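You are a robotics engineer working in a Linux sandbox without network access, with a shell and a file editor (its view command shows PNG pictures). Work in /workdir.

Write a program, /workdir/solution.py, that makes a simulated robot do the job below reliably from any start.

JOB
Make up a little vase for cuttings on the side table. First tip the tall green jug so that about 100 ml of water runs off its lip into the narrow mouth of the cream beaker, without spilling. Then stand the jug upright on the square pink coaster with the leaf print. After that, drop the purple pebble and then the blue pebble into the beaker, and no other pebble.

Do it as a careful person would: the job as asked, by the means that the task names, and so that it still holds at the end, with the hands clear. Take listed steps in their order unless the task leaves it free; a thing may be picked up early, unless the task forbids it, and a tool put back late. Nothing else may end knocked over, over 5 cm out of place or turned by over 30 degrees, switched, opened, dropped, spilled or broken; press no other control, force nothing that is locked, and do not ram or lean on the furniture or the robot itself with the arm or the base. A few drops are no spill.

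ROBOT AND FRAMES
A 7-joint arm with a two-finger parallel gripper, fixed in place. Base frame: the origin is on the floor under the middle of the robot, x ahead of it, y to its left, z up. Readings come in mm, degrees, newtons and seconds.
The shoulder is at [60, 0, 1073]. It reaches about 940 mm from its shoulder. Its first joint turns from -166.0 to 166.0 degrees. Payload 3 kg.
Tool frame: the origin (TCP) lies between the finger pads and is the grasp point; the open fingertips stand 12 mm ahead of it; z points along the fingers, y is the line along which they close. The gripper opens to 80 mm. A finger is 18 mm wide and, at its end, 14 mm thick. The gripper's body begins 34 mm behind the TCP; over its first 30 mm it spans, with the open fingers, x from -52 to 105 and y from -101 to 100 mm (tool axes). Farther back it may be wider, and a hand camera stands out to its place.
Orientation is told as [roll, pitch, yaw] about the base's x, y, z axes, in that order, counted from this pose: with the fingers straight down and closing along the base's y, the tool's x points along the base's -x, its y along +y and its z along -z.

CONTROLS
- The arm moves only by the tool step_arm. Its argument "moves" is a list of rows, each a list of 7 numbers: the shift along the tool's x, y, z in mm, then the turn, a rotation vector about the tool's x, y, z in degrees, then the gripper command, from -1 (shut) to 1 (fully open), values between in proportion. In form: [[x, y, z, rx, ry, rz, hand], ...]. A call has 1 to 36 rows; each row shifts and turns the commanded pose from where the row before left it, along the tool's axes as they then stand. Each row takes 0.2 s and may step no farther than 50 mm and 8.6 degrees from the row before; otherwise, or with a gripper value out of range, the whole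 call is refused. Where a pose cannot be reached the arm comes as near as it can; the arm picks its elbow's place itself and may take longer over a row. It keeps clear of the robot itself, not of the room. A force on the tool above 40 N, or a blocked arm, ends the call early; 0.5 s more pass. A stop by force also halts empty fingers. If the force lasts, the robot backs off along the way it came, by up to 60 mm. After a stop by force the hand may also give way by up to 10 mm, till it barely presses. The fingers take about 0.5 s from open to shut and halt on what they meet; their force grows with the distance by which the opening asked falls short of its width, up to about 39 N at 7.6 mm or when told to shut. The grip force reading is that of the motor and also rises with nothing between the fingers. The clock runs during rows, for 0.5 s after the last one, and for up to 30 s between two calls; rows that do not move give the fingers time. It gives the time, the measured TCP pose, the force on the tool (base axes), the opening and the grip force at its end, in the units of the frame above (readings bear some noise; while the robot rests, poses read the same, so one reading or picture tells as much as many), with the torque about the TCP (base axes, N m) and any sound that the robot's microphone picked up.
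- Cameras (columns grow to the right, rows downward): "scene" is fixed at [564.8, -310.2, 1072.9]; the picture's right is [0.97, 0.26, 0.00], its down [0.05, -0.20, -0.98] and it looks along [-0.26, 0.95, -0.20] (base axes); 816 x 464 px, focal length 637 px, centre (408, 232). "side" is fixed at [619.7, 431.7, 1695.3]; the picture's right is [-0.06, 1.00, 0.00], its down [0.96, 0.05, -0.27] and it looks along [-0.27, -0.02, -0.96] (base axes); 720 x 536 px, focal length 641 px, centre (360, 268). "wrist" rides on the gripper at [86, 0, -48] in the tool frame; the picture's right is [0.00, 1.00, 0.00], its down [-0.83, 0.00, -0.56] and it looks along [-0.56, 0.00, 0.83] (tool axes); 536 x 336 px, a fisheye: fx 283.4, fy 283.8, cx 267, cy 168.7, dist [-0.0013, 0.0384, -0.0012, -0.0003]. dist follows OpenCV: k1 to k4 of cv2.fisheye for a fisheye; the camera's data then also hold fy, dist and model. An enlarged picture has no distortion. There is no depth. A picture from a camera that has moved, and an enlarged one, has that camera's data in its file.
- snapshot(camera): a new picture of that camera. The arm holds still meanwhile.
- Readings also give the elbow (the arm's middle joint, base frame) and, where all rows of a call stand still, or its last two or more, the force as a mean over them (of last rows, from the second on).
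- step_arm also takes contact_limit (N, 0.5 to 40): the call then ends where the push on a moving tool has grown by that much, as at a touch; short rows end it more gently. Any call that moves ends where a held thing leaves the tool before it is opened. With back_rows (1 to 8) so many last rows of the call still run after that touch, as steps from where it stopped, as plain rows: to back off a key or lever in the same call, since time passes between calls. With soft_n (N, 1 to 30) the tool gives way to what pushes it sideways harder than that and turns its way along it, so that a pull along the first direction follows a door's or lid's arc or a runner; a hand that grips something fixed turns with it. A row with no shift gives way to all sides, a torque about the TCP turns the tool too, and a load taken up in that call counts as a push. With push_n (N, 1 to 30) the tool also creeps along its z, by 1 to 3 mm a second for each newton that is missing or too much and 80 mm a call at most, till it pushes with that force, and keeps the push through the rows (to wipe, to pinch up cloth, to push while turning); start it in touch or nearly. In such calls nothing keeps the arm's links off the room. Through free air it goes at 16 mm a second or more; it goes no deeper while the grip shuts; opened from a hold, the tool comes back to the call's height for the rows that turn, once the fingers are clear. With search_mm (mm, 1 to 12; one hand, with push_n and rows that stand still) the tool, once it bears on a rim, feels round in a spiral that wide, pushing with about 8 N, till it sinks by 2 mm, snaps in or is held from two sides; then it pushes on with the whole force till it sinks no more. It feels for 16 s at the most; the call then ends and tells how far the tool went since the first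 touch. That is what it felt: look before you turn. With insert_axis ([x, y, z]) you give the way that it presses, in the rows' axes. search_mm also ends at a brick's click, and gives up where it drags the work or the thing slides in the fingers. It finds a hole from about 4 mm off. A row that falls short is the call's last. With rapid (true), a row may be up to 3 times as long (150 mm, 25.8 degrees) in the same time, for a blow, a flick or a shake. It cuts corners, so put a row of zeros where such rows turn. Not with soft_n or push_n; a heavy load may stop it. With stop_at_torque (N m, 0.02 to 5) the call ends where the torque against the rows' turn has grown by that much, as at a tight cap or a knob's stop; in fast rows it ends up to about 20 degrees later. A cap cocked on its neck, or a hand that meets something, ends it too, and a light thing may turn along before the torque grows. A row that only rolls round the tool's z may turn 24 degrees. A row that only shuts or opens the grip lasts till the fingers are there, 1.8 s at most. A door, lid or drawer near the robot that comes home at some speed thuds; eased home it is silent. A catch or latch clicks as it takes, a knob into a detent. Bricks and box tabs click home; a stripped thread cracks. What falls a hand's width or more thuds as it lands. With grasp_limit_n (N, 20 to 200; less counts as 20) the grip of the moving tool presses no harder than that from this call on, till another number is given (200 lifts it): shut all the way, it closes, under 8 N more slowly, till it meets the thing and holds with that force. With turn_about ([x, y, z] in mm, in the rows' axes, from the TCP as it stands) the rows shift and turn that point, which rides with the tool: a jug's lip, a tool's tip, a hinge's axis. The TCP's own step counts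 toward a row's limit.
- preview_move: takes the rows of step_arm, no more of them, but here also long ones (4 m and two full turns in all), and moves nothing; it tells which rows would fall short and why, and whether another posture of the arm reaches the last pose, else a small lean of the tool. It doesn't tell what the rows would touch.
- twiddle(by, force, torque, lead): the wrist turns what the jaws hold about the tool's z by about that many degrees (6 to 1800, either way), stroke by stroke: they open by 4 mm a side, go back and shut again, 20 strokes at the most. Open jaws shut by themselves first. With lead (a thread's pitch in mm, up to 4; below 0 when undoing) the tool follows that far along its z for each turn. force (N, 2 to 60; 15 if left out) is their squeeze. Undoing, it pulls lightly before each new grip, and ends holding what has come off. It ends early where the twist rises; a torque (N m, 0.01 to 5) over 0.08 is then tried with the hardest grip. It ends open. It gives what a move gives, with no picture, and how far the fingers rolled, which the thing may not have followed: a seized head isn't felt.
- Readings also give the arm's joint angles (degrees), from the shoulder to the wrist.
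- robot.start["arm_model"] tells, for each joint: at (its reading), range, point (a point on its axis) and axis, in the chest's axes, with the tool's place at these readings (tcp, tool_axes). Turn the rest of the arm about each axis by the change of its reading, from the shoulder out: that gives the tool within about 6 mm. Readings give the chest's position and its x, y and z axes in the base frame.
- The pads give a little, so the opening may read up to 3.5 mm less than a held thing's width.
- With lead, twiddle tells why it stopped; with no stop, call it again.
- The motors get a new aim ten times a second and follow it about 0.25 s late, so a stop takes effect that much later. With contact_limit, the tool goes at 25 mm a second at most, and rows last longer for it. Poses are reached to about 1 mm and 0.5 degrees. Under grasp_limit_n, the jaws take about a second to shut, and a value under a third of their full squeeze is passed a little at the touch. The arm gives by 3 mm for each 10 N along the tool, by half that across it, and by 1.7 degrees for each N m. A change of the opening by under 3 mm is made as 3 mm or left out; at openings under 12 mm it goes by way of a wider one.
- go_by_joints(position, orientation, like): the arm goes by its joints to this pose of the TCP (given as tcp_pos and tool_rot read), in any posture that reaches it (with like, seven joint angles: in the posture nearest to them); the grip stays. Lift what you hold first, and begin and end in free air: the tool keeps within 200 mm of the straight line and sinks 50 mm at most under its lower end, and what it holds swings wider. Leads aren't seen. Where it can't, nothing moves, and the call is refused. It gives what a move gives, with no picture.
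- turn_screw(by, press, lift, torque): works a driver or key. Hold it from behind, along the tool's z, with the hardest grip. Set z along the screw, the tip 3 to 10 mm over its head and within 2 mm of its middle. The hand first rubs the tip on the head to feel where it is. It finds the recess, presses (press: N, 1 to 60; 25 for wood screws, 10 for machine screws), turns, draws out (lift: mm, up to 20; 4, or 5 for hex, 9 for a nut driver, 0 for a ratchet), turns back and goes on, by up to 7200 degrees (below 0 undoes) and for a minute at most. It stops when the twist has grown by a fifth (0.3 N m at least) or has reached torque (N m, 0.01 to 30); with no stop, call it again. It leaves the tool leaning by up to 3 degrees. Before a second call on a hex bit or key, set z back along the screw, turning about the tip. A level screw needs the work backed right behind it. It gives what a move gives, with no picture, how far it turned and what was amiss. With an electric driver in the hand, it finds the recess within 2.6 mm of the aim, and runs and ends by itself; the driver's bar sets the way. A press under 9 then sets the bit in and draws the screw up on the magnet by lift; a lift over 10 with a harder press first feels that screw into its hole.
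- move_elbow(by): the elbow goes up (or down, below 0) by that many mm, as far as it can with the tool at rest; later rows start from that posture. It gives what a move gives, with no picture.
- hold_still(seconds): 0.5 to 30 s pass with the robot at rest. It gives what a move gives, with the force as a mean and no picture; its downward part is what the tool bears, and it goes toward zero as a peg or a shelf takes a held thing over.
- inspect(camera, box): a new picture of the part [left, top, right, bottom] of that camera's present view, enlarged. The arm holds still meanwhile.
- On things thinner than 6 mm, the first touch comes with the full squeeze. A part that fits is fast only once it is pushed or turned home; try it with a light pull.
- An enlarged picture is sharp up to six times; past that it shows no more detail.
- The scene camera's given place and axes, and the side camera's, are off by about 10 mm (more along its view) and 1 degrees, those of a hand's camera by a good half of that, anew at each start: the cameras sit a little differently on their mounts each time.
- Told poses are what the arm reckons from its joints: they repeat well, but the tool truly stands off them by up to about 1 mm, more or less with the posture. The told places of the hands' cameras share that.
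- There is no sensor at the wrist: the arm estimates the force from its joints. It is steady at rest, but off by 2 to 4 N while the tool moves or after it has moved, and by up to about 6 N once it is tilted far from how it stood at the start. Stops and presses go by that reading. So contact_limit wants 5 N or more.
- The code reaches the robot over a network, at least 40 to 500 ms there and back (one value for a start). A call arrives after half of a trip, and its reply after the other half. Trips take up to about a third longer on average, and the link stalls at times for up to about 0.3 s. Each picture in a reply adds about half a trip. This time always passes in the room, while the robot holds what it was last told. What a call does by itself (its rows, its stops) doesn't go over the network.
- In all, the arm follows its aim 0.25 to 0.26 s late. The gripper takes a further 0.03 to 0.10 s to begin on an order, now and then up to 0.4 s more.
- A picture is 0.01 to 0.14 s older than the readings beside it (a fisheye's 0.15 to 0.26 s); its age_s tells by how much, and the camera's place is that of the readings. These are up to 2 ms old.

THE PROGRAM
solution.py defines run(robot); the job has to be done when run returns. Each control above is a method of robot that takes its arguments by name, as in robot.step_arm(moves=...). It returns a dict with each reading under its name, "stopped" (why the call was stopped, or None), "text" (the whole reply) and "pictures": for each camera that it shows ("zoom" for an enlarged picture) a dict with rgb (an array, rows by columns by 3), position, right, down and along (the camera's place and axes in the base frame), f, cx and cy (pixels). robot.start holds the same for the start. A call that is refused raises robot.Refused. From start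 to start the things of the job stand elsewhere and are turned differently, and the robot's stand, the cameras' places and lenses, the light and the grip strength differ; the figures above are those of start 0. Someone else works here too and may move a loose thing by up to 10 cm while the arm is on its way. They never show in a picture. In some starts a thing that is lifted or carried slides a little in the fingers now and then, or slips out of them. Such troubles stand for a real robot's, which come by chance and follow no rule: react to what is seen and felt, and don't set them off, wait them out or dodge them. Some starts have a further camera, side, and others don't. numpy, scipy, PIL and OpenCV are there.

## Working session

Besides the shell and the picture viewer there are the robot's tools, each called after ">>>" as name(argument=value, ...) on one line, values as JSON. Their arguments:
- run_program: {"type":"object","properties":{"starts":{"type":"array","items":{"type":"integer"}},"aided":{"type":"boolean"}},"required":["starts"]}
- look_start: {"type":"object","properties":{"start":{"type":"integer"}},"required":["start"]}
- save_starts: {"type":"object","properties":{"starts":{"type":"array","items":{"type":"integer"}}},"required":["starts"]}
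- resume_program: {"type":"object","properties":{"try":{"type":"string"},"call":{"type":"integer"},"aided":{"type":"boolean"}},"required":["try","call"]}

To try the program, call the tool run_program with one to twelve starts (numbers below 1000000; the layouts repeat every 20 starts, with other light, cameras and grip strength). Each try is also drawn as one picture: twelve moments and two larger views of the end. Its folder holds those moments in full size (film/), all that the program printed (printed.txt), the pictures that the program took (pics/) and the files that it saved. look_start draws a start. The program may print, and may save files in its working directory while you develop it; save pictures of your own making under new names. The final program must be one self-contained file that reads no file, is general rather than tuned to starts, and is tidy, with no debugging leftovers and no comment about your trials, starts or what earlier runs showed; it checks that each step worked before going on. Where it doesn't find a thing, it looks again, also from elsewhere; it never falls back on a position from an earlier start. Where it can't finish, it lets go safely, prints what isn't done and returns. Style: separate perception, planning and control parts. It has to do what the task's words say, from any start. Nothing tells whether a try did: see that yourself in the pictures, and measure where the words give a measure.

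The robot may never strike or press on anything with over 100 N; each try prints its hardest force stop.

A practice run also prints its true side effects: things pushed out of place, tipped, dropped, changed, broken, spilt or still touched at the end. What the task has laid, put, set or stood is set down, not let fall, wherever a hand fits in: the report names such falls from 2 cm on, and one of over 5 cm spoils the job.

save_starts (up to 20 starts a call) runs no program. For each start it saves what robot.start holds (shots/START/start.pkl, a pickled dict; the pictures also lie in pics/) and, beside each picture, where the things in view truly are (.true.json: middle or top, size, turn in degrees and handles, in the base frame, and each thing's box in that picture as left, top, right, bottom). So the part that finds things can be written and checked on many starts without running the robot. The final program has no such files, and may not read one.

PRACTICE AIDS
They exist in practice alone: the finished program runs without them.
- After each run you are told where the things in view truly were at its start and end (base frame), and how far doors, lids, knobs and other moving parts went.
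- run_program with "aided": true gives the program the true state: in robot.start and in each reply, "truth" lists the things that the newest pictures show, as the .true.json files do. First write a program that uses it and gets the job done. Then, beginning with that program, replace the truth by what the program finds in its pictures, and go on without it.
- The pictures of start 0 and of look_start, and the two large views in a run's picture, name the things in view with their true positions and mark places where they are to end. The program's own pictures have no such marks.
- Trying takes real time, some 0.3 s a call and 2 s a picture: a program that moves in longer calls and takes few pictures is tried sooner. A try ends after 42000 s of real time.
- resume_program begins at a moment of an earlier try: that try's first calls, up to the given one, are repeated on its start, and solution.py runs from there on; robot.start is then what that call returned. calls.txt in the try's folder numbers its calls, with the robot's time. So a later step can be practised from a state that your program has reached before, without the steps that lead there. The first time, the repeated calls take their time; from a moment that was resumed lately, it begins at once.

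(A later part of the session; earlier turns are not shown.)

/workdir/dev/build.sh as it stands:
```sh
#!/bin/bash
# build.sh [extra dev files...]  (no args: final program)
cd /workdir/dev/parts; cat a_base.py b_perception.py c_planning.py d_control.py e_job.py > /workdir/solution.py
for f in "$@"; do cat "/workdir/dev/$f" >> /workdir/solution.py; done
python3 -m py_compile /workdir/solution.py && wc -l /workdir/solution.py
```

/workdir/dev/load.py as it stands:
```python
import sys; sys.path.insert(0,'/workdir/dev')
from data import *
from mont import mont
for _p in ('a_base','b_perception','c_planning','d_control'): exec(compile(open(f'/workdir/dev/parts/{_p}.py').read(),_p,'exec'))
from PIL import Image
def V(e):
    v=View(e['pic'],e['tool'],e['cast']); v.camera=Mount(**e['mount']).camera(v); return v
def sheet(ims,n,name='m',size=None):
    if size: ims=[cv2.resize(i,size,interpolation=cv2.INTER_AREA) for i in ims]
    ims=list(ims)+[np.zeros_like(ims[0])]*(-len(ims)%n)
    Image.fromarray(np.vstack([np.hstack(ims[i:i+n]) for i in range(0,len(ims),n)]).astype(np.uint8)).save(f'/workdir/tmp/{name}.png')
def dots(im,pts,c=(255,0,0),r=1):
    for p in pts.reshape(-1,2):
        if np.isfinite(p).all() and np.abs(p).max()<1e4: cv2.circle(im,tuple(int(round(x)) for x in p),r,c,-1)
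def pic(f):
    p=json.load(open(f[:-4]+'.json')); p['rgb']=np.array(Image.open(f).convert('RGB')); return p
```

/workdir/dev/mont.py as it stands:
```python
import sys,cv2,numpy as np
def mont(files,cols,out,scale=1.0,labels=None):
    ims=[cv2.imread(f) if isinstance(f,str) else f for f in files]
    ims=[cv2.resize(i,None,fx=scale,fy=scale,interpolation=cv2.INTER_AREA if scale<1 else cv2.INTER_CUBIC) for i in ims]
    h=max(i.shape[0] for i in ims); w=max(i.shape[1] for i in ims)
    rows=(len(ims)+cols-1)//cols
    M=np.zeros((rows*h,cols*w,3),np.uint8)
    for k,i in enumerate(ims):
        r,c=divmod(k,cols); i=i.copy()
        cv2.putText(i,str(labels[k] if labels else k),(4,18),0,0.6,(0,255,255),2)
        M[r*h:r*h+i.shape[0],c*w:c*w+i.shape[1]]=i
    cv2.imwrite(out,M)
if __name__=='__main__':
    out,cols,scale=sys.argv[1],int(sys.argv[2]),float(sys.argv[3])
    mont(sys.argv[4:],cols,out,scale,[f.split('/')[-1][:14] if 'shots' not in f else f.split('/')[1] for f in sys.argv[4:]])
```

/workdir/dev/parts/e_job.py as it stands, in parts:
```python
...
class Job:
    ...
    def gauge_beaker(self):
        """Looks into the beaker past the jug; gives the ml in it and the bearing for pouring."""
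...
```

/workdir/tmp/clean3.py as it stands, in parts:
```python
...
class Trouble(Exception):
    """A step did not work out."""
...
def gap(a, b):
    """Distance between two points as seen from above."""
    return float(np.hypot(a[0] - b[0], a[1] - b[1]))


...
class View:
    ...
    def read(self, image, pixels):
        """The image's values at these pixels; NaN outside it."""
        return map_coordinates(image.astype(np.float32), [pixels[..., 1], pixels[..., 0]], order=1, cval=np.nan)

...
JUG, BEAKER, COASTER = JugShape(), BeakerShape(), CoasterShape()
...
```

>>> run_program(starts=[704,2,16,10,3,12], aided=true)

```text
start 704: the program ran to its end; ended at 39 s after 31 calls; force stops 0; side effects: none; picture: runs/150_start704/film.png
truly, at the start (base frame, mm): enamel jug middle [468.0, 284.0, 805.0], turned -41.0 degrees; stoneware beaker middle [413.0, 498.0, 732.0], turned -135.0 degrees; printed coaster middle [595.0, 467.0, 692.0], turned 24.0 degrees; polished pebble middle [393.0, 406.0, 699.0], turned 7.0 degrees; polished pebble middle [266.0, 361.0, 699.0], turned 39.0 degrees
truly, at the end (base frame, mm): enamel jug middle [468.0, 284.0, 805.0], turned -41.0 degrees; stoneware beaker middle [413.0, 498.0, 732.0], turned -135.0 degrees; printed coaster middle [595.0, 467.0, 692.0], turned 24.0 degrees; polished pebble middle [393.0, 406.0, 699.0], turned 7.0 degrees; polished pebble middle [266.0, 361.0, 699.0], turned 39.0 degrees; side table middle [467.0, 424.0, 347.0], turned -135.0 degrees; polished pebble middle [438.0, 580.0, 699.0], turned -135.0 degrees
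look [189. 483.] look [414. 353.] first [450. 265. 698.]
table 690.4 [451. 263. 690.] 6 254 [ 0.15 -0.08]

start 2: the program ran to its end; ended at 45 s after 31 calls; force stops 0; side effects: none; picture: runs/150_start2/film.png
truly, at the start (base frame, mm): enamel jug middle [546.0, 364.0, 805.0], turned 135.0 degrees; stoneware beaker middle [451.0, 487.0, 732.0], turned 99.0 degrees; printed coaster middle [657.0, 520.0, 692.0], turned -28.0 degrees; polished pebble middle [386.0, 407.0, 699.0], turned -89.0 degrees; polished pebble middle [352.0, 460.0, 699.0], turned -138.0 degrees
truly, at the end (base frame, mm): enamel jug middle [546.0, 364.0, 805.0], turned 135.0 degrees; stoneware beaker middle [451.0, 487.0, 732.0], turned 99.0 degrees; printed coaster middle [657.0, 520.0, 692.0], turned -28.0 degrees; polished pebble middle [386.0, 407.0, 699.0], turned -89.0 degrees; polished pebble middle [352.0, 460.0, 699.0], turned -138.0 degrees; polished pebble middle [494.0, 623.0, 699.0], turned -135.0 degrees; side table middle [522.0, 467.0, 347.0], turned -135.0 degrees
look [189. 483.] look [413. 353.] first [576. 379. 686.]
table 689.1 [565. 383. 689.] 6 230 [-0.04  0.03]

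start 16: the program ran to its end; ended at 47 s after 35 calls; force stops 0; side effects: none; picture: runs/150_start16/film.png
truly, at the start (base frame, mm): enamel jug middle [600.0, 268.0, 805.0], turned -28.0 degrees; stoneware beaker middle [475.0, 475.0, 732.0], turned -136.0 degrees; printed coaster middle [731.0, 480.0, 692.0], turned -179.0 degrees; polished pebble middle [573.0, 422.0, 699.0], turned 61.0 degrees; polished pebble middle [368.0, 397.0, 699.0], turned -68.0 degrees
truly, at the end (base frame, mm): enamel jug middle [600.0, 268.0, 805.0], turned -28.0 degrees; stoneware beaker middle [475.0, 475.0, 732.0], turned -136.0 degrees; printed coaster middle [731.0, 480.0, 692.0], turned -179.0 degrees; polished pebble middle [573.0, 422.0, 699.0], turned 61.0 degrees; polished pebble middle [368.0, 397.0, 699.0], turned -68.0 degrees; side table middle [597.0, 413.0, 347.0], turned -135.0 degrees; polished pebble middle [568.0, 569.0, 699.0], turned -135.0 degrees
look [189. 483.] look [413. 354.] look [543. 129.] first [592. 246. 678.]
table 690.2 [588. 244. 690.] 6 252 [-0.03  0.03]

start 10: the program ran to its end; ended at 42 s after 31 calls; force stops 0; side effects: none; picture: runs/150_start10/film.png
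truly, at the start (base frame, mm): enamel jug middle [495.0, 254.0, 805.0], turned 135.0 degrees; stoneware beaker middle [366.0, 310.0, 732.0], turned -39.0 degrees; printed coaster middle [665.0, 375.0, 692.0], turned -6.0 degrees; polished pebble middle [419.0, 148.0, 699.0], turned -76.0 degrees; polished pebble middle [246.0, 327.0, 699.0], turned -93.0 degrees
truly, at the end (base frame, mm): enamel jug middle [495.0, 254.0, 805.0], turned 135.0 degrees; stoneware beaker middle [366.0, 310.0, 732.0], turned -39.0 degrees; printed coaster middle [665.0, 375.0, 692.0], turned -6.0 degrees; polished pebble middle [419.0, 148.0, 699.0], turned -76.0 degrees; polished pebble middle [246.0, 327.0, 699.0], turned -93.0 degrees; polished pebble middle [443.0, 513.0, 699.0], turned -135.0 degrees; side table middle [471.0, 358.0, 347.0], turned -135.0 degrees
look [189. 483.] look [413. 354.] first [515. 272. 688.]
table 690.9 [513. 273. 691.] 6 220 [-0.02  0.03]

start 3: the program ran to its end; ended at 55 s after 39 calls; force stops 0; side effects: none; picture: runs/150_start3/film.png
truly, at the start (base frame, mm): enamel jug middle [693.0, -5.0, 805.0], turned 90.0 degrees; stoneware beaker middle [743.0, 200.0, 732.0], turned -44.0 degrees; printed coaster middle [887.0, 135.0, 692.0], turned -87.0 degrees; polished pebble middle [649.0, 95.0, 699.0], turned -22.0 degrees; polished pebble middle [640.0, 220.0, 699.0], turned 23.0 degrees
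truly, at the end (base frame, mm): enamel jug middle [693.0, -5.0, 805.0], turned 90.0 degrees; stoneware beaker middle [743.0, 200.0, 732.0], turned -44.0 degrees; printed coaster middle [887.0, 135.0, 692.0], turned -87.0 degrees; polished pebble middle [649.0, 95.0, 699.0], turned -22.0 degrees; polished pebble middle [640.0, 220.0, 699.0], turned 23.0 degrees; polished pebble middle [840.0, 215.0, 699.0], turned 180.0 degrees; side table middle [750.0, 85.0, 347.0], turned -180.0 degrees
truly, parts that move: clip tuner button slides from 0 (shut) to 3 (open) mm: -0 at the start, -0 to -0 on the way, -0 at the end
look [190. 483.] look [414. 354.] look [543. 130.] look [ 543. -129.] first [717.   0. 683.]
table 689.8 [719.  -6. 690.] 6 235 [-0.04 -0.01]

start 12: the program ran to its end; ended at 48 s after 35 calls; force stops 0; side effects: none; picture: runs/150_start12/film.png
truly, at the start (base frame, mm): enamel jug middle [625.0, 455.0, 805.0], turned 135.0 degrees; stoneware beaker middle [415.0, 571.0, 732.0], turned -165.0 degrees; printed coaster middle [701.0, 600.0, 692.0], turned 51.0 degrees; polished pebble middle [520.0, 658.0, 699.0], turned 49.0 degrees; polished pebble middle [555.0, 548.0, 699.0], turned 15.0 degrees
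truly, at the end (base frame, mm): enamel jug middle [625.0, 455.0, 805.0], turned 135.0 degrees; stoneware beaker middle [415.0, 571.0, 732.0], turned -165.0 degrees; printed coaster middle [701.0, 600.0, 692.0], turned 51.0 degrees; polished pebble middle [520.0, 658.0, 699.0], turned 49.0 degrees; polished pebble middle [555.0, 548.0, 699.0], turned 15.0 degrees; polished pebble middle [573.0, 714.0, 699.0], turned -135.0 degrees; side table middle [601.0, 559.0, 347.0], turned -135.0 degrees
look [190. 483.] look [414. 353.] look [543. 129.] first [643. 469. 698.]
table 689.4 [643. 475. 689.] 6 241 [-0.01 -0.01]
```

```bash
cd /workdir; cat dev/dry.py; python3 - <<'EOF'
exec(open('dev/load.py').read())
ims=[]
for s in (16,3,12):
    fs=sorted(glob.glob(f'runs/150_start{s}/pics/0*_wrist.png'))[1:5]
    ims+=[pic(f)['rgb'] for f in fs]
sheet(ims,4,size=(402,252))
EOF
```

```text
def _dry(self):
    ml,toward=self.gauge_beaker(); ready=pouring(self.things[BEAKER],toward,74)
    self.carry(shifted(ready, UP * 75), ready, speed=90, pivot=LIP); self.check_hold(); self.eyes.scene(); self.carry(shifted(ready, UP * 75), speed=80, pivot=LIP)
Job.pour=_dry
```

View /workdir/tmp/m.png

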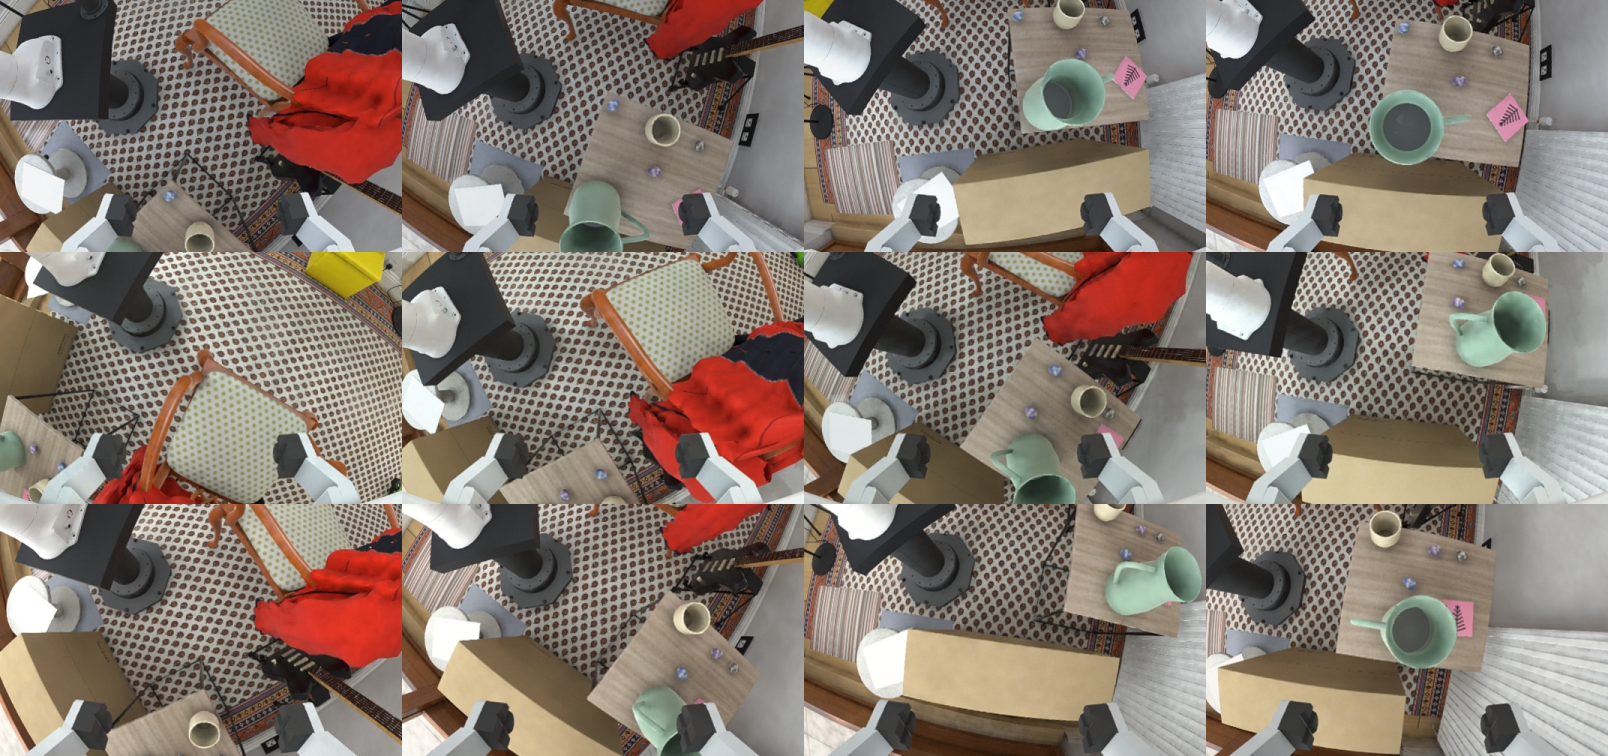

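```bash
cd /workdir && cat > dev/exp6.py <<'EOF'


import sys
_TCP = {0:(142,521),1:(458,29),2:(459,168),3:(357,328),4:(479,196),5:(175,377),6:(419,270),7:(257,410),8:(48,428),9:(346,379),10:(485,5),11:(352,335),12:(329,424),13:(111,407),14:(7,410),15:(375,338),16:(433,218),17:(378,204),18:(479,280),19:(105,530)}
def _stack():
    f = sys._getframe(2); n = []
    while f: n.append(f.f_code.co_name); f = f.f_back
    return n
def _dry(self):
    self.gauge_beaker()
_run = run
def run(robot):
    global locate, jug_fill, refine, search
    lay = min(_TCP, key=lambda k: gap(_TCP[k], robot.start['tcp_pos']))
    mode = {0: 'fill', 4: 'nobeaker', 13: 'hold', 17: 'nocoaster'}.get(lay, 'all')
    print(lay, mode)
    n = {}
    def hit(key, which):
        n[key] = n.get(key, 0) + 1
        return n[key] in which
    _l, _r, _s, _c = locate, refine, search, Job.check_hold
    if mode == 'fill':
        jug_fill = lambda *a: None
    def loc(view, shape, *a):
        st = _stack(); got = _l(view, shape, *a)
        if st[0] == 'peek' and mode != 'fill':
            print('peek', shape.name[:2], got is not None, end='; ')
            if mode == 'nobeaker' or mode == 'nocoaster' and shape is COASTER: return None
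            if mode == 'all' and hit(('peek', shape), (1, 2, 3)): return None
        if st[0] == 'find' and mode == 'all' and shape is PURPLE:
            print('find', got is not None, end='; ')
            if hit('find', (1, 2)): return None
        return got
    def ref(*a, **k):
        thing, share = _r(*a, **k)
        if _stack()[0] == 'stand_jug' and mode == 'all' and hit('stand', (1,)): share = 0
        return thing, share
    def sea(*a):
        thing, score = _s(*a)
        if _stack()[0] == 'release_pebble' and mode == 'all' and hit('rel', (1, 2, 3, 4)): score = 0
        return thing, score
    def ch(self):
        who = _stack()[0]
        if mode == 'all' and (who == 'take_jug' and hit(who, (1,)) or who == 'put_jug' and hit(who, (2,))) or mode == 'hold' and who == 'pour_portion' and hit(who, (2,)):
            raise Trouble('injected in ' + who)
        return _c(self)
    locate, refine, search, Job.check_hold = loc, ref, sea, ch
    if mode in ('all', 'nocoaster'):
        Job.pour = _dry; Job.check_water = lambda self: None
    _run(robot)
EOF
dev/build.sh exp6.py
```

```text
1754 /workdir/solution.py
```

>>> run_program(starts=[0,4,13,17,2,3,7,9,11,14], aided=true)

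```text
start 0: the program ran to its end; ended at 298 s after 197 calls; force stops 0; side effects: none; picture: runs/151_start0/film.png
truly, at the start (base frame, mm): enamel jug middle [512.0, 413.0, 805.0], turned 135.0 degrees; stoneware beaker middle [415.0, 521.0, 732.0], turned 84.0 degrees; printed coaster middle [647.0, 566.0, 692.0], turned -70.0 degrees; polished pebble middle [340.0, 421.0, 699.0], turned -94.0 degrees; polished pebble middle [286.0, 482.0, 699.0], turned 102.0 degrees
truly, at the end (base frame, mm): enamel jug middle [634.0, 545.0, 810.0], turned 149.0 degrees; stoneware beaker middle [415.0, 521.0, 732.0], turned 84.0 degrees; printed coaster middle [647.0, 566.0, 692.0], turned -70.0 degrees; polished pebble middle [415.0, 517.0, 703.0], turned -66.0 degrees; polished pebble middle [428.0, 512.0, 720.0], turned 29.0 degrees; polished pebble middle [460.0, 672.0, 699.0], turned -135.0 degrees; side table middle [489.0, 517.0, 347.0], turned -135.0 degrees
0 fill
The beaker holds about 97 ml.
Trouble with the blue pebble: the blue pebble is not where it was.
The job is done.

start 4: the program ran to its end; ended at 171 s after 95 calls; force stops 0; side effects: none; picture: runs/151_start4/film.png
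truly, at the start (base frame, mm): enamel jug middle [468.0, 284.0, 805.0], turned -41.0 degrees; stoneware beaker middle [413.0, 498.0, 732.0], turned -135.0 degrees; printed coaster middle [595.0, 468.0, 692.0], turned 24.0 degrees; polished pebble middle [393.0, 406.0, 699.0], turned 7.0 degrees; polished pebble middle [266.0, 361.0, 699.0], turned 39.0 degrees
truly, at the end (base frame, mm): enamel jug middle [434.0, 245.0, 805.0], turned 139.0 degrees; stoneware beaker middle [413.0, 498.0, 732.0], turned -135.0 degrees; printed coaster middle [595.0, 468.0, 692.0], turned 24.0 degrees; polished pebble middle [393.0, 406.0, 699.0], turned 7.0 degrees; polished pebble middle [266.0, 361.0, 699.0], turned 39.0 degrees
4 nobeaker
peek cr True; peek cr True; peek cr False; peek cr True; Stopped: the cream beaker is not to be seen. Not done: pour about 100 ml into the beaker; stand the jug on the coaster; drop the purple pebble into the beaker; drop the blue pebble into the beaker; keep the water in the beaker.

start 13: the program ran to its end; ended at 136 s after 91 calls; force stops 0; side effects: none; picture: runs/151_start13/film.png
truly, at the start (base frame, mm): enamel jug middle [674.0, 271.0, 805.0], turned -40.0 degrees; stoneware beaker middle [496.0, 408.0, 732.0], turned -67.0 degrees; printed coaster middle [731.0, 529.0, 692.0], turned 141.0 degrees; polished pebble middle [530.0, 289.0, 699.0], turned -83.0 degrees; polished pebble middle [595.0, 396.0, 699.0], turned -140.0 degrees
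truly, at the end (base frame, mm): enamel jug middle [648.0, 223.0, 805.0], turned 156.0 degrees; stoneware beaker middle [496.0, 408.0, 732.0], turned -67.0 degrees; printed coaster middle [731.0, 529.0, 692.0], turned 141.0 degrees; polished pebble middle [530.0, 289.0, 699.0], turned -83.0 degrees; polished pebble middle [595.0, 396.0, 699.0], turned -140.0 degrees
13 hold
peek cr True; Stopped: injected in pour_portion. Not done: pour about 100 ml into the beaker; stand the jug on the coaster; drop the purple pebble into the beaker; drop the blue pebble into the beaker; keep the water in the beaker.

start 17: the program ran to its end; ended at 128 s after 87 calls; force stops 0; side effects: none; picture: runs/151_start17/film.png
truly, at the start (base frame, mm): enamel jug middle [533.0, 363.0, 805.0], turned 135.0 degrees; stoneware beaker middle [383.0, 545.0, 733.0], turned 52.0 degrees; printed coaster middle [660.0, 494.0, 693.0], turned 90.0 degrees; polished pebble middle [385.0, 427.0, 699.0], turned -26.0 degrees; polished pebble middle [438.0, 452.0, 700.0], turned -58.0 degrees
truly, at the end (base frame, mm): enamel jug middle [542.0, 358.0, 805.0], turned 159.0 degrees; stoneware beaker middle [383.0, 545.0, 733.0], turned 52.0 degrees; printed coaster middle [660.0, 494.0, 693.0], turned 90.0 degrees; polished pebble middle [385.0, 427.0, 699.0], turned -26.0 degrees; polished pebble middle [438.0, 452.0, 700.0], turned -58.0 degrees; side table middle [509.0, 467.0, 348.0], turned -135.0 degrees
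17 nocoaster
peek cr True; peek pi True; peek pi True; peek pi True; peek pi True; peek pi True; Stopped: the pink coaster is not to be seen. Not done: stand the jug on the coaster; drop the purple pebble into the beaker; drop the blue pebble into the beaker; keep the water in the beaker.

start 2: the program ran to its end; ended at 414 s after 266 calls; force stops 0; side effects: none; picture: runs/151_start2/film.png
truly, at the start (base frame, mm): enamel jug middle [546.0, 364.0, 805.0], turned 135.0 degrees; stoneware beaker middle [451.0, 487.0, 732.0], turned 99.0 degrees; printed coaster middle [657.0, 520.0, 692.0], turned -28.0 degrees; polished pebble middle [386.0, 407.0, 699.0], turned -89.0 degrees; polished pebble middle [352.0, 460.0, 699.0], turned -138.0 degrees
truly, at the end (base frame, mm): enamel jug middle [641.0, 498.0, 810.0], turned 146.0 degrees; stoneware beaker middle [451.0, 487.0, 732.0], turned 99.0 degrees; printed coaster middle [657.0, 520.0, 692.0], turned -28.0 degrees; polished pebble middle [453.0, 486.0, 703.0], turned -88.0 degrees; polished pebble middle [443.0, 476.0, 719.0], turned -143.0 degrees; polished pebble middle [494.0, 623.0, 699.0], turned -135.0 degrees; side table middle [522.0, 467.0, 347.0], turned -135.0 degrees
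2 all
Trouble with the jug: injected in take_jug.
peek cr True; peek cr True; peek cr False; peek cr True; peek pi True; peek pi True; peek pi True; peek pi True; peek pi True; find True; find True; find True; Trouble with the purple pebble: the hand is not over the beaker.
find True; The job is done.

start 3: the program ran to its end; ended at 413 s after 268 calls; force stops 0; side effects: none; picture: runs/151_start3/film.png
truly, at the start (base frame, mm): enamel jug middle [693.0, -5.0, 805.0], turned 90.0 degrees; stoneware beaker middle [743.0, 200.0, 732.0], turned -44.0 degrees; printed coaster middle [887.0, 135.0, 692.0], turned -87.0 degrees; polished pebble middle [649.0, 95.0, 699.0], turned -22.0 degrees; polished pebble middle [640.0, 220.0, 699.0], turned 23.0 degrees
truly, at the end (base frame, mm): enamel jug middle [859.0, 123.0, 810.0], turned 113.0 degrees; stoneware beaker middle [743.0, 200.0, 732.0], turned -45.0 degrees; printed coaster middle [884.0, 133.0, 692.0], turned -87.0 degrees; polished pebble middle [743.0, 202.0, 703.0], turned -44.0 degrees; polished pebble middle [757.0, 188.0, 722.0], turned -20.0 degrees; polished pebble middle [840.0, 215.0, 699.0], turned -180.0 degrees; clip tuner button middle [1020.0, 478.0, 1008.0], slid to -0.0 (shut 0.0, open 3.0); side table middle [750.0, 85.0, 347.0], turned -180.0 degrees
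truly, parts that move: clip tuner button slides from 0 (shut) to 3 (open) mm: -0 at the start, -0 to -0 on the way, -0 at the end; a string tuning peg turns from -180 (shut) to 180 (open) degrees: 0 at the start, 0 to 0 on the way, 0 at the end; low e string tuning peg turns from -180 (shut) to 180 (open) degrees: 0 at the start, 0 to 0 on the way, 0 at the end; d string tuning peg turns from -180 (shut) to 180 (open) degrees: 0 at the start, 0 to 0 on the way, 0 at the end; g string tuning peg turns from -180 (shut) to 180 (open) degrees: 0 at the start, 0 to 0 on the way, 0 at the end; b string tuning peg turns from -180 (shut) to 180 (open) degrees: 0 at the start, 0 to 0 on the way, 0 at the end
3 all
Trouble with the jug: injected in take_jug.
peek cr True; peek cr True; peek cr False; peek cr True; peek pi True; peek pi True; peek pi True; peek pi True; peek pi True; find True; find True; find True; Trouble with the purple pebble: the hand is not over the beaker.
find True; The job is done.

start 7: the program ran to its end; ended at 396 s after 281 calls; force stops 0; side effects: none; picture: runs/151_start7/film.png
truly, at the start (base frame, mm): enamel jug middle [469.0, 195.0, 805.0], turned -52.0 degrees; stoneware beaker middle [322.0, 418.0, 732.0], turned 36.0 degrees; printed coaster middle [537.0, 401.0, 692.0], turned -101.0 degrees; polished pebble middle [276.0, 241.0, 699.0], turned 160.0 degrees; polished pebble middle [325.0, 291.0, 699.0], turned -14.0 degrees; polished pebble middle [392.0, 463.0, 699.0], turned -135.0 degrees
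truly, at the end (base frame, mm): enamel jug middle [522.0, 381.0, 810.0], turned 145.0 degrees; stoneware beaker middle [321.0, 418.0, 732.0], turned 36.0 degrees; printed coaster middle [537.0, 402.0, 692.0], turned -101.0 degrees; polished pebble middle [321.0, 419.0, 703.0], turned 168.0 degrees; polished pebble middle [320.0, 439.0, 721.0], turned 23.0 degrees; polished pebble middle [392.0, 463.0, 699.0], turned -135.0 degrees
7 all
Trouble with the jug: injected in take_jug.
peek cr True; peek cr True; peek cr False; peek cr True; peek pi True; peek pi True; peek pi True; peek pi True; peek pi True; find True; find True; find True; Trouble with the purple pebble: the hand is not over the beaker.
find True; The job is done.

start 9: the program ran to its end; ended at 409 s after 279 calls; force stops 0; side effects: none; picture: runs/151_start9/film.png
truly, at the start (base frame, mm): enamel jug middle [594.0, 283.0, 805.0], turned 135.0 degrees; stoneware beaker middle [471.0, 505.0, 732.0], turned -134.0 degrees; printed coaster middle [667.0, 480.0, 692.0], turned 153.0 degrees; polished pebble middle [503.0, 342.0, 699.0], turned -124.0 degrees; polished pebble middle [377.0, 388.0, 699.0], turned 22.0 degrees; polished pebble middle [542.0, 542.0, 699.0], turned -135.0 degrees
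truly, at the end (base frame, mm): enamel jug middle [657.0, 457.0, 810.0], turned 158.0 degrees; stoneware beaker middle [471.0, 505.0, 732.0], turned -134.0 degrees; printed coaster middle [667.0, 481.0, 692.0], turned 153.0 degrees; polished pebble middle [487.0, 509.0, 705.0], turned -75.0 degrees; polished pebble middle [455.0, 506.0, 706.0], turned -100.0 degrees; polished pebble middle [542.0, 542.0, 699.0], turned -135.0 degrees; side table middle [570.0, 386.0, 347.0], turned -135.0 degrees
9 all
Trouble with the jug: injected in take_jug.
peek cr True; peek cr True; peek cr True; peek cr True; peek pi True; peek pi True; peek pi True; peek pi True; peek pi True; find True; find True; find True; Trouble with the purple pebble: the hand is not over the beaker.
find True; Trouble with the purple pebble: the purple pebble is not where it was.
find True; The job is done.

start 11: the program ran to its end; ended at 449 s after 282 calls; force stops 0; side effects: none; picture: runs/151_start11/film.png
truly, at the start (base frame, mm): enamel jug middle [511.0, 386.0, 805.0], turned -131.0 degrees; stoneware beaker middle [399.0, 522.0, 732.0], turned -167.0 degrees; printed coaster middle [618.0, 570.0, 692.0], turned -70.0 degrees; polished pebble middle [478.0, 580.0, 699.0], turned -137.0 degrees; polished pebble middle [310.0, 435.0, 699.0], turned 71.0 degrees
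truly, at the end (base frame, mm): enamel jug middle [612.0, 546.0, 810.0], turned 166.0 degrees; stoneware beaker middle [399.0, 522.0, 732.0], turned -167.0 degrees; printed coaster middle [618.0, 570.0, 692.0], turned -70.0 degrees; polished pebble middle [405.0, 517.0, 703.0], turned -132.0 degrees; polished pebble middle [384.0, 527.0, 708.0], turned 53.0 degrees; polished pebble middle [451.0, 662.0, 699.0], turned -135.0 degrees; side table middle [479.0, 507.0, 347.0], turned -135.0 degrees
truly, parts that move: radiator valve turns from 0 (shut) to 270 (open) degrees: 0 at the start, 0 to 0 on the way, 0 at the end
11 all
Trouble with the jug: injected in take_jug.
peek cr True; peek cr True; peek cr True; peek cr True; peek pi True; peek pi True; peek pi True; peek pi True; peek pi True; find True; find True; find True; Trouble with the purple pebble: the hand is not over the beaker.
find True; The job is done.

start 14: the program ran to its end; ended at 403 s after 293 calls; force stops 0; side effects: none; picture: runs/151_start14/film.png
truly, at the start (base frame, mm): enamel jug middle [532.0, 436.0, 805.0], turned -45.0 degrees; stoneware beaker middle [455.0, 583.0, 732.0], turned -3.0 degrees; printed coaster middle [698.0, 593.0, 692.0], turned -133.0 degrees; polished pebble middle [365.0, 447.0, 699.0], turned 32.0 degrees; polished pebble middle [324.0, 585.0, 699.0], turned 119.0 degrees
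truly, at the end (base frame, mm): enamel jug middle [682.0, 570.0, 810.0], turned 148.0 degrees; stoneware beaker middle [455.0, 583.0, 732.0], turned -3.0 degrees; printed coaster middle [697.0, 593.0, 692.0], turned -133.0 degrees; polished pebble middle [462.0, 577.0, 703.0], turned 48.0 degrees; polished pebble middle [452.0, 598.0, 709.0], turned -152.0 degrees; polished pebble middle [477.0, 711.0, 699.0], turned -135.0 degrees; side table middle [505.0, 556.0, 347.0], turned -135.0 degrees
14 all
Trouble with the jug: injected in take_jug.
peek cr True; peek cr True; peek cr True; peek cr True; peek pi True; peek pi True; peek pi True; peek pi True; peek pi True; find True; find True; find True; Trouble with the purple pebble: the hand is not over the beaker.
find True; Trouble with the purple pebble: the purple pebble is not where it was.
find True; The job is done.
```

```bash
cd /workdir; dev/build.sh; cmp solution.py tmp/clean3.py; md5sum solution.py
```

```text
1704 /workdir/solution.py
8359651e1d00f2c5b17ea3bc4f5741ad  solution.py
```

>>> run_program(starts=[704,1002,1050,1116,1072,1100,1104,1088,1071,1103,1059,1065])

```text
start 704: the program ran to its end; ended at 260 s after 179 calls; force stops 0; side effects: none; picture: runs/152_start704/film.png
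truly, at the start (base frame, mm): enamel jug middle [468.0, 284.0, 805.0], turned -41.0 degrees; stoneware beaker middle [413.0, 498.0, 732.0], turned -135.0 degrees; printed coaster middle [595.0, 467.0, 692.0], turned 24.0 degrees; polished pebble middle [393.0, 406.0, 699.0], turned 7.0 degrees; polished pebble middle [266.0, 361.0, 699.0], turned 39.0 degrees
truly, at the end (base frame, mm): enamel jug middle [586.0, 443.0, 810.0], turned 161.0 degrees; stoneware beaker middle [413.0, 498.0, 732.0], turned -135.0 degrees; printed coaster middle [595.0, 467.0, 692.0], turned 24.0 degrees; polished pebble middle [415.0, 503.0, 703.0], turned 33.0 degrees; polished pebble middle [423.0, 514.0, 720.0], turned -41.0 degrees; polished pebble middle [438.0, 580.0, 699.0], turned -135.0 degrees
The beaker holds about 100 ml.
The job is done.

start 1002: the program ran to its end; ended at 243 s after 164 calls; force stops 0; side effects: none; picture: runs/152_start1002/film.png
truly, at the start (base frame, mm): enamel jug middle [546.0, 364.0, 805.0], turned 135.0 degrees; stoneware beaker middle [451.0, 486.0, 732.0], turned 99.0 degrees; printed coaster middle [657.0, 520.0, 692.0], turned -28.0 degrees; polished pebble middle [386.0, 407.0, 699.0], turned -89.0 degrees; polished pebble middle [352.0, 460.0, 699.0], turned -138.0 degrees; polished pebble middle [494.0, 623.0, 699.0], turned -135.0 degrees
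truly, at the end (base frame, mm): enamel jug middle [643.0, 498.0, 810.0], turned 145.0 degrees; stoneware beaker middle [451.0, 486.0, 732.0], turned 99.0 degrees; printed coaster middle [657.0, 520.0, 692.0], turned -28.0 degrees; polished pebble middle [438.0, 473.0, 711.0], turned -32.0 degrees; polished pebble middle [459.0, 491.0, 703.0], turned 159.0 degrees; polished pebble middle [494.0, 623.0, 699.0], turned -135.0 degrees; side table middle [523.0, 467.0, 347.0], turned -135.0 degrees
The beaker holds about 101 ml.
The job is done.

start 1050: the program ran to its end; ended at 270 s after 164 calls; force stops 0; side effects: none; picture: runs/152_start1050/film.png
truly, at the start (base frame, mm): enamel jug middle [495.0, 254.0, 805.0], turned 135.0 degrees; stoneware beaker middle [366.0, 310.0, 732.0], turned -39.0 degrees; printed coaster middle [665.0, 375.0, 692.0], turned -6.0 degrees; polished pebble middle [419.0, 148.0, 699.0], turned -76.0 degrees; polished pebble middle [246.0, 327.0, 699.0], turned -93.0 degrees
truly, at the end (base frame, mm): enamel jug middle [647.0, 357.0, 810.0], turned 137.0 degrees; stoneware beaker middle [366.0, 310.0, 732.0], turned -39.0 degrees; printed coaster middle [665.0, 375.0, 692.0], turned -6.0 degrees; polished pebble middle [366.0, 319.0, 703.0], turned -52.0 degrees; polished pebble middle [366.0, 294.0, 709.0], turned 166.0 degrees; polished pebble middle [443.0, 513.0, 699.0], turned -135.0 degrees
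The beaker holds about 96 ml.
The job is done.

start 1116: the program ran to its end; ended at 277 s after 190 calls; force stops 0; side effects: none; picture: runs/152_start1116/film.png
truly, at the start (base frame, mm): enamel jug middle [600.0, 267.0, 805.0], turned -28.0 degrees; stoneware beaker middle [475.0, 475.0, 732.0], turned -136.0 degrees; printed coaster middle [731.0, 479.0, 692.0], turned -179.0 degrees; polished pebble middle [573.0, 422.0, 699.0], turned 61.0 degrees; polished pebble middle [369.0, 397.0, 699.0], turned -68.0 degrees
truly, at the end (base frame, mm): enamel jug middle [713.0, 457.0, 810.0], turned 140.0 degrees; stoneware beaker middle [475.0, 475.0, 732.0], turned -136.0 degrees; printed coaster middle [731.0, 479.0, 692.0], turned -179.0 degrees; polished pebble middle [476.0, 477.0, 703.0], turned 69.0 degrees; polished pebble middle [466.0, 456.0, 719.0], turned -39.0 degrees; polished pebble middle [569.0, 568.0, 699.0], turned -135.0 degrees; side table middle [597.0, 413.0, 347.0], turned -135.0 degrees
The beaker holds about 106 ml.
The job is done.

start 1072: the program ran to its end; ended at 253 s after 172 calls; force stops 0; side effects: none; picture: runs/152_start1072/film.png
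truly, at the start (base frame, mm): enamel jug middle [625.0, 455.0, 805.0], turned 135.0 degrees; stoneware beaker middle [415.0, 571.0, 732.0], turned -165.0 degrees; printed coaster middle [701.0, 600.0, 692.0], turned 51.0 degrees; polished pebble middle [519.0, 659.0, 699.0], turned 49.0 degrees; polished pebble middle [555.0, 548.0, 699.0], turned 15.0 degrees
truly, at the end (base frame, mm): enamel jug middle [687.0, 579.0, 810.0], turned 149.0 degrees; stoneware beaker middle [415.0, 571.0, 732.0], turned -165.0 degrees; printed coaster middle [701.0, 600.0, 692.0], turned 51.0 degrees; polished pebble middle [419.0, 569.0, 703.0], turned 72.0 degrees; polished pebble middle [432.0, 564.0, 720.0], turned 78.0 degrees; polished pebble middle [573.0, 714.0, 699.0], turned -135.0 degrees; side table middle [601.0, 559.0, 347.0], turned -135.0 degrees
The beaker holds about 104 ml.
The job is done.

start 1100: the program ran to its end; ended at 250 s after 172 calls; force stops 0; side effects: none; picture: runs/152_start1100/film.png
truly, at the start (base frame, mm): enamel jug middle [512.0, 413.0, 805.0], turned 135.0 degrees; stoneware beaker middle [415.0, 521.0, 732.0], turned 84.0 degrees; printed coaster middle [647.0, 566.0, 692.0], turned -70.0 degrees; polished pebble middle [340.0, 421.0, 699.0], turned -94.0 degrees; polished pebble middle [286.0, 482.0, 699.0], turned 102.0 degrees
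truly, at the end (base frame, mm): enamel jug middle [631.0, 544.0, 810.0], turned 144.0 degrees; stoneware beaker middle [415.0, 521.0, 732.0], turned 83.0 degrees; printed coaster middle [648.0, 566.0, 692.0], turned -70.0 degrees; polished pebble middle [418.0, 528.0, 703.0], turned -120.0 degrees; polished pebble middle [407.0, 503.0, 714.0], turned 158.0 degrees; polished pebble middle [460.0, 672.0, 699.0], turned -135.0 degrees; side table middle [489.0, 517.0, 347.0], turned -135.0 degrees
The beaker holds about 103 ml.
The job is done.

start 1104: the program ran to its end; ended at 271 s after 178 calls; force stops 0; side effects: none; picture: runs/152_start1104/film.png
truly, at the start (base frame, mm): enamel jug middle [468.0, 284.0, 805.0], turned -41.0 degrees; stoneware beaker middle [413.0, 498.0, 732.0], turned -135.0 degrees; printed coaster middle [595.0, 467.0, 692.0], turned 24.0 degrees; polished pebble middle [393.0, 406.0, 699.0], turned 7.0 degrees; polished pebble middle [266.0, 361.0, 699.0], turned 39.0 degrees; polished pebble middle [438.0, 580.0, 699.0], turned -135.0 degrees
truly, at the end (base frame, mm): enamel jug middle [586.0, 442.0, 810.0], turned 160.0 degrees; stoneware beaker middle [413.0, 498.0, 732.0], turned -135.0 degrees; printed coaster middle [595.0, 467.0, 692.0], turned 24.0 degrees; polished pebble middle [413.0, 500.0, 703.0], turned 10.0 degrees; polished pebble middle [425.0, 507.0, 720.0], turned -30.0 degrees; polished pebble middle [438.0, 580.0, 699.0], turned -135.0 degrees; side table middle [467.0, 424.0, 347.0], turned -135.0 degrees
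The beaker holds about 99 ml.
The job is done.

start 1088: the program ran to its end; ended at 246 s after 175 calls; force stops 0; side effects: none; picture: runs/152_start1088/film.png
truly, at the start (base frame, mm): enamel jug middle [644.0, 404.0, 805.0], turned 135.0 degrees; stoneware beaker middle [475.0, 543.0, 732.0], turned -115.0 degrees; printed coaster middle [739.0, 534.0, 692.0], turned 142.0 degrees; polished pebble middle [577.0, 478.0, 699.0], turned -65.0 degrees; polished pebble middle [484.0, 400.0, 699.0], turned -2.0 degrees
truly, at the end (base frame, mm): enamel jug middle [723.0, 513.0, 810.0], turned 142.0 degrees; stoneware beaker middle [475.0, 543.0, 732.0], turned -115.0 degrees; printed coaster middle [739.0, 534.0, 692.0], turned 142.0 degrees; polished pebble middle [480.0, 554.0, 703.0], turned -29.0 degrees; polished pebble middle [471.0, 530.0, 708.0], turned -26.0 degrees; polished pebble middle [593.0, 663.0, 699.0], turned -135.0 degrees; side table middle [621.0, 508.0, 347.0], turned -135.0 degrees
The beaker holds about 93 ml.
Trouble with the blue pebble: the blue pebble is not where it was.
The job is done.

start 1071: the program ran to its end; ended at 251 s after 180 calls; force stops 0; side effects: none; picture: runs/152_start1071/film.png
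truly, at the start (base frame, mm): enamel jug middle [511.0, 386.0, 805.0], turned -131.0 degrees; stoneware beaker middle [399.0, 522.0, 732.0], turned -167.0 degrees; printed coaster middle [618.0, 570.0, 692.0], turned -70.0 degrees; polished pebble middle [478.0, 580.0, 699.0], turned -137.0 degrees; polished pebble middle [310.0, 435.0, 699.0], turned 71.0 degrees
truly, at the end (base frame, mm): enamel jug middle [611.0, 543.0, 810.0], turned 165.0 degrees; stoneware beaker middle [399.0, 522.0, 732.0], turned -167.0 degrees; printed coaster middle [618.0, 570.0, 692.0], turned -70.0 degrees; polished pebble middle [396.0, 510.0, 704.0], turned 22.0 degrees; polished pebble middle [404.0, 537.0, 707.0], turned 165.0 degrees; polished pebble middle [451.0, 662.0, 699.0], turned -135.0 degrees; side table middle [479.0, 507.0, 347.0], turned -135.0 degrees
truly, parts that move: radiator valve turns from 0 (shut) to 270 (open) degrees: 0 at the start, 0 to 0 on the way, 0 at the end
The beaker holds about 103 ml.
The job is done.

start 1103: the program ran to its end; ended at 274 s after 183 calls; force stops 0; side effects: none; picture: runs/152_start1103/film.png
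truly, at the start (base frame, mm): enamel jug middle [693.0, -5.0, 805.0], turned 90.0 degrees; stoneware beaker middle [743.0, 200.0, 732.0], turned -44.0 degrees; printed coaster middle [887.0, 135.0, 692.0], turned -87.0 degrees; polished pebble middle [649.0, 95.0, 699.0], turned -22.0 degrees; polished pebble middle [640.0, 220.0, 699.0], turned 23.0 degrees
truly, at the end (base frame, mm): enamel jug middle [862.0, 122.0, 810.0], turned 114.0 degrees; stoneware beaker middle [743.0, 200.0, 732.0], turned -45.0 degrees; printed coaster middle [887.0, 135.0, 692.0], turned -87.0 degrees; polished pebble middle [742.0, 195.0, 703.0], turned -14.0 degrees; polished pebble middle [742.0, 182.0, 720.0], turned -1.0 degrees; polished pebble middle [840.0, 215.0, 699.0], turned -180.0 degrees; side table middle [750.0, 85.0, 347.0], turned 180.0 degrees; high e string tuning peg middle [1058.0, 547.0, 1072.0], turned to 0.0 degrees (shut -180.0, open 180.0)
truly, parts that move: clip tuner button slides from 0 (shut) to 3 (open) mm: -0 at the start, -0 to -0 on the way, -0 at the end; high e string tuning peg turns from -180 (shut) to 180 (open) degrees: 0 at the start, 0 to 0 on the way, 0 at the end
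The beaker holds about 104 ml.
Trouble with the purple pebble: the purple pebble is not where it was.
The job is done.

start 1059: the program ran to its end; ended at 319 s after 208 calls; force stops 0; side effects: none; picture: runs/152_start1059/film.png
truly, at the start (base frame, mm): enamel jug middle [532.0, 382.0, 805.0], turned -38.0 degrees; stoneware beaker middle [438.0, 528.0, 732.0], turned -150.0 degrees; printed coaster middle [602.0, 608.0, 692.0], turned -16.0 degrees; polished pebble middle [293.0, 544.0, 699.0], turned -109.0 degrees; polished pebble middle [324.0, 424.0, 699.0], turned 173.0 degrees
truly, at the end (base frame, mm): enamel jug middle [590.0, 583.0, 810.0], turned 153.0 degrees; stoneware beaker middle [438.0, 528.0, 732.0], turned -150.0 degrees; printed coaster middle [602.0, 608.0, 692.0], turned -16.0 degrees; polished pebble middle [436.0, 525.0, 703.0], turned -80.0 degrees; polished pebble middle [427.0, 513.0, 719.0], turned 131.0 degrees; polished pebble middle [455.0, 663.0, 699.0], turned -135.0 degrees; side table middle [483.0, 507.0, 347.0], turned -135.0 degrees
The beaker holds about 92 ml.
Trouble with the purple pebble: the purple pebble is not where it was.
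Trouble with the purple pebble: stopped in row 12: the arm was blocked (forearm on something outside).
Trouble with the purple pebble: stopped in row 9: the arm was blocked.
The job is done.

start 1065: the program ran to its end; ended at 339 s after 212 calls; force stops 0; side effects: none; picture: runs/152_start1065/film.png
truly, at the start (base frame, mm): enamel jug middle [461.0, 220.0, 805.0], turned 135.0 degrees; stoneware beaker middle [358.0, 421.0, 732.0], turned -144.0 degrees; printed coaster middle [597.0, 334.0, 692.0], turned 132.0 degrees; polished pebble middle [417.0, 359.0, 699.0], turned -55.0 degrees; polished pebble middle [276.0, 284.0, 699.0], turned 47.0 degrees
truly, at the end (base frame, mm): enamel jug middle [584.0, 311.0, 810.0], turned 152.0 degrees; stoneware beaker middle [358.0, 421.0, 732.0], turned -144.0 degrees; printed coaster middle [597.0, 334.0, 692.0], turned 132.0 degrees; polished pebble middle [350.0, 425.0, 703.0], turned -50.0 degrees; polished pebble middle [371.0, 411.0, 710.0], turned 61.0 degrees; polished pebble middle [409.0, 479.0, 699.0], turned -135.0 degrees; side table middle [437.0, 324.0, 347.0], turned -135.0 degrees
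The jug has slid in the fingers; taking it anew.
The beaker holds about 100 ml.
The job is done.
```

```bash
cd /workdir; md5sum solution.py; ls runs/152_start1059 runs/152_start1059/film; cat runs/152_start1059/printed.txt; sed -n 120,208p runs/152_start1059/calls.txt | cut -c1-220
```

```text
8359651e1d00f2c5b17ea3bc4f5741ad  solution.py
runs/152_start1059:
calls.txt
film
film.png
pics
printed.txt
solution.py

runs/152_start1059/film:
00_0s.png
01_18s.png
02_45s.png
03_63s.png
04_80s.png
05_99s.png
06_128s.png
07_156s.png
08_190s.png
09_225s.png
10_280s.png
11_319s.png
The beaker holds about 92 ml.
Trouble with the purple pebble: the purple pebble is not where it was.
Trouble with the purple pebble: stopped in row 12: the arm was blocked (forearm on something outside).
Trouble with the purple pebble: stopped in row 9: the arm was blocked.
The job is done.
120 187.8 s step_arm
121 189.7 s step_arm
122 192.7 s go_by_joints
123 194.9 s step_arm
124 196.1 s hold_still
125 196.2 s snapshot
126 198.8 s step_arm
127 199.9 s hold_still
128 200.1 s snapshot
129 207.1 s step_arm
130 208.2 s hold_still
131 208.4 s snapshot
132 209.9 s step_arm
133 211.1 s hold_still
134 211.2 s snapshot
135 212.7 s step_arm
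136 213.8 s hold_still
137 217.0 s step_arm
138 218.1 s hold_still
139 218.3 s snapshot
140 222.1 s step_arm
141 225.3 s step_arm
142 226.4 s hold_still
143 228.7 s step_arm
144 229.8 s hold_still
145 230.0 s snapshot
146 234.4 s step_arm
147 235.5 s hold_still
148 237.9 s step_arm
149 239.1 s hold_still
150 239.2 s snapshot
151 243.7 s step_arm
152 244.9 s hold_still
153 245.0 s snapshot
154 246.6 s step_arm
155 247.7 s hold_still
156 247.9 s snapshot
157 250.0 s step_arm
158 251.8 s step_arm
159 252.9 s step_arm
160 254.2 s step_arm
161 256.9 s step_arm
162 258.0 s hold_still
163 258.2 s snapshot
164 259.9 s step_arm
165 261.0 s hold_still
166 261.2 s snapshot
167 262.9 s step_arm
168 265.1 s step_arm
169 266.3 s hold_still
170 266.5 s snapshot
171 266.7 s inspect
172 269.3 s step_arm
173 270.5 s hold_still
174 270.6 s snapshot
175 274.1 s step_arm
176 275.2 s hold_still
177 275.4 s snapshot
178 277.0 s step_arm
179 278.1 s hold_still
180 278.3 s snapshot
181 280.4 s step_arm
182 282.3 s step_arm
183 284.1 s step_arm
184 285.4 s step_arm
185 288.1 s step_arm
186 289.2 s hold_still
187 289.4 s snapshot
188 290.9 s step_arm
189 292.1 s hold_still
190 292.2 s snapshot
191 293.8 s step_arm
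192 296.7 s step_arm
193 297.8 s hold_still
194 298.0 s snapshot
195 298.2 s inspect
196 303.6 s step_arm
197 304.7 s hold_still
198 304.9 s snapshot
199 305.1 s inspect
200 312.2 s step_arm
201 313.4 s hold_still
202 313.5 s snapshot
203 313.8 s inspect
204 316.2 s step_arm
205 317.4 s hold_still
206 317.5 s snapshot
207 317.9 s inspect
208 318.8 s step_arm
```

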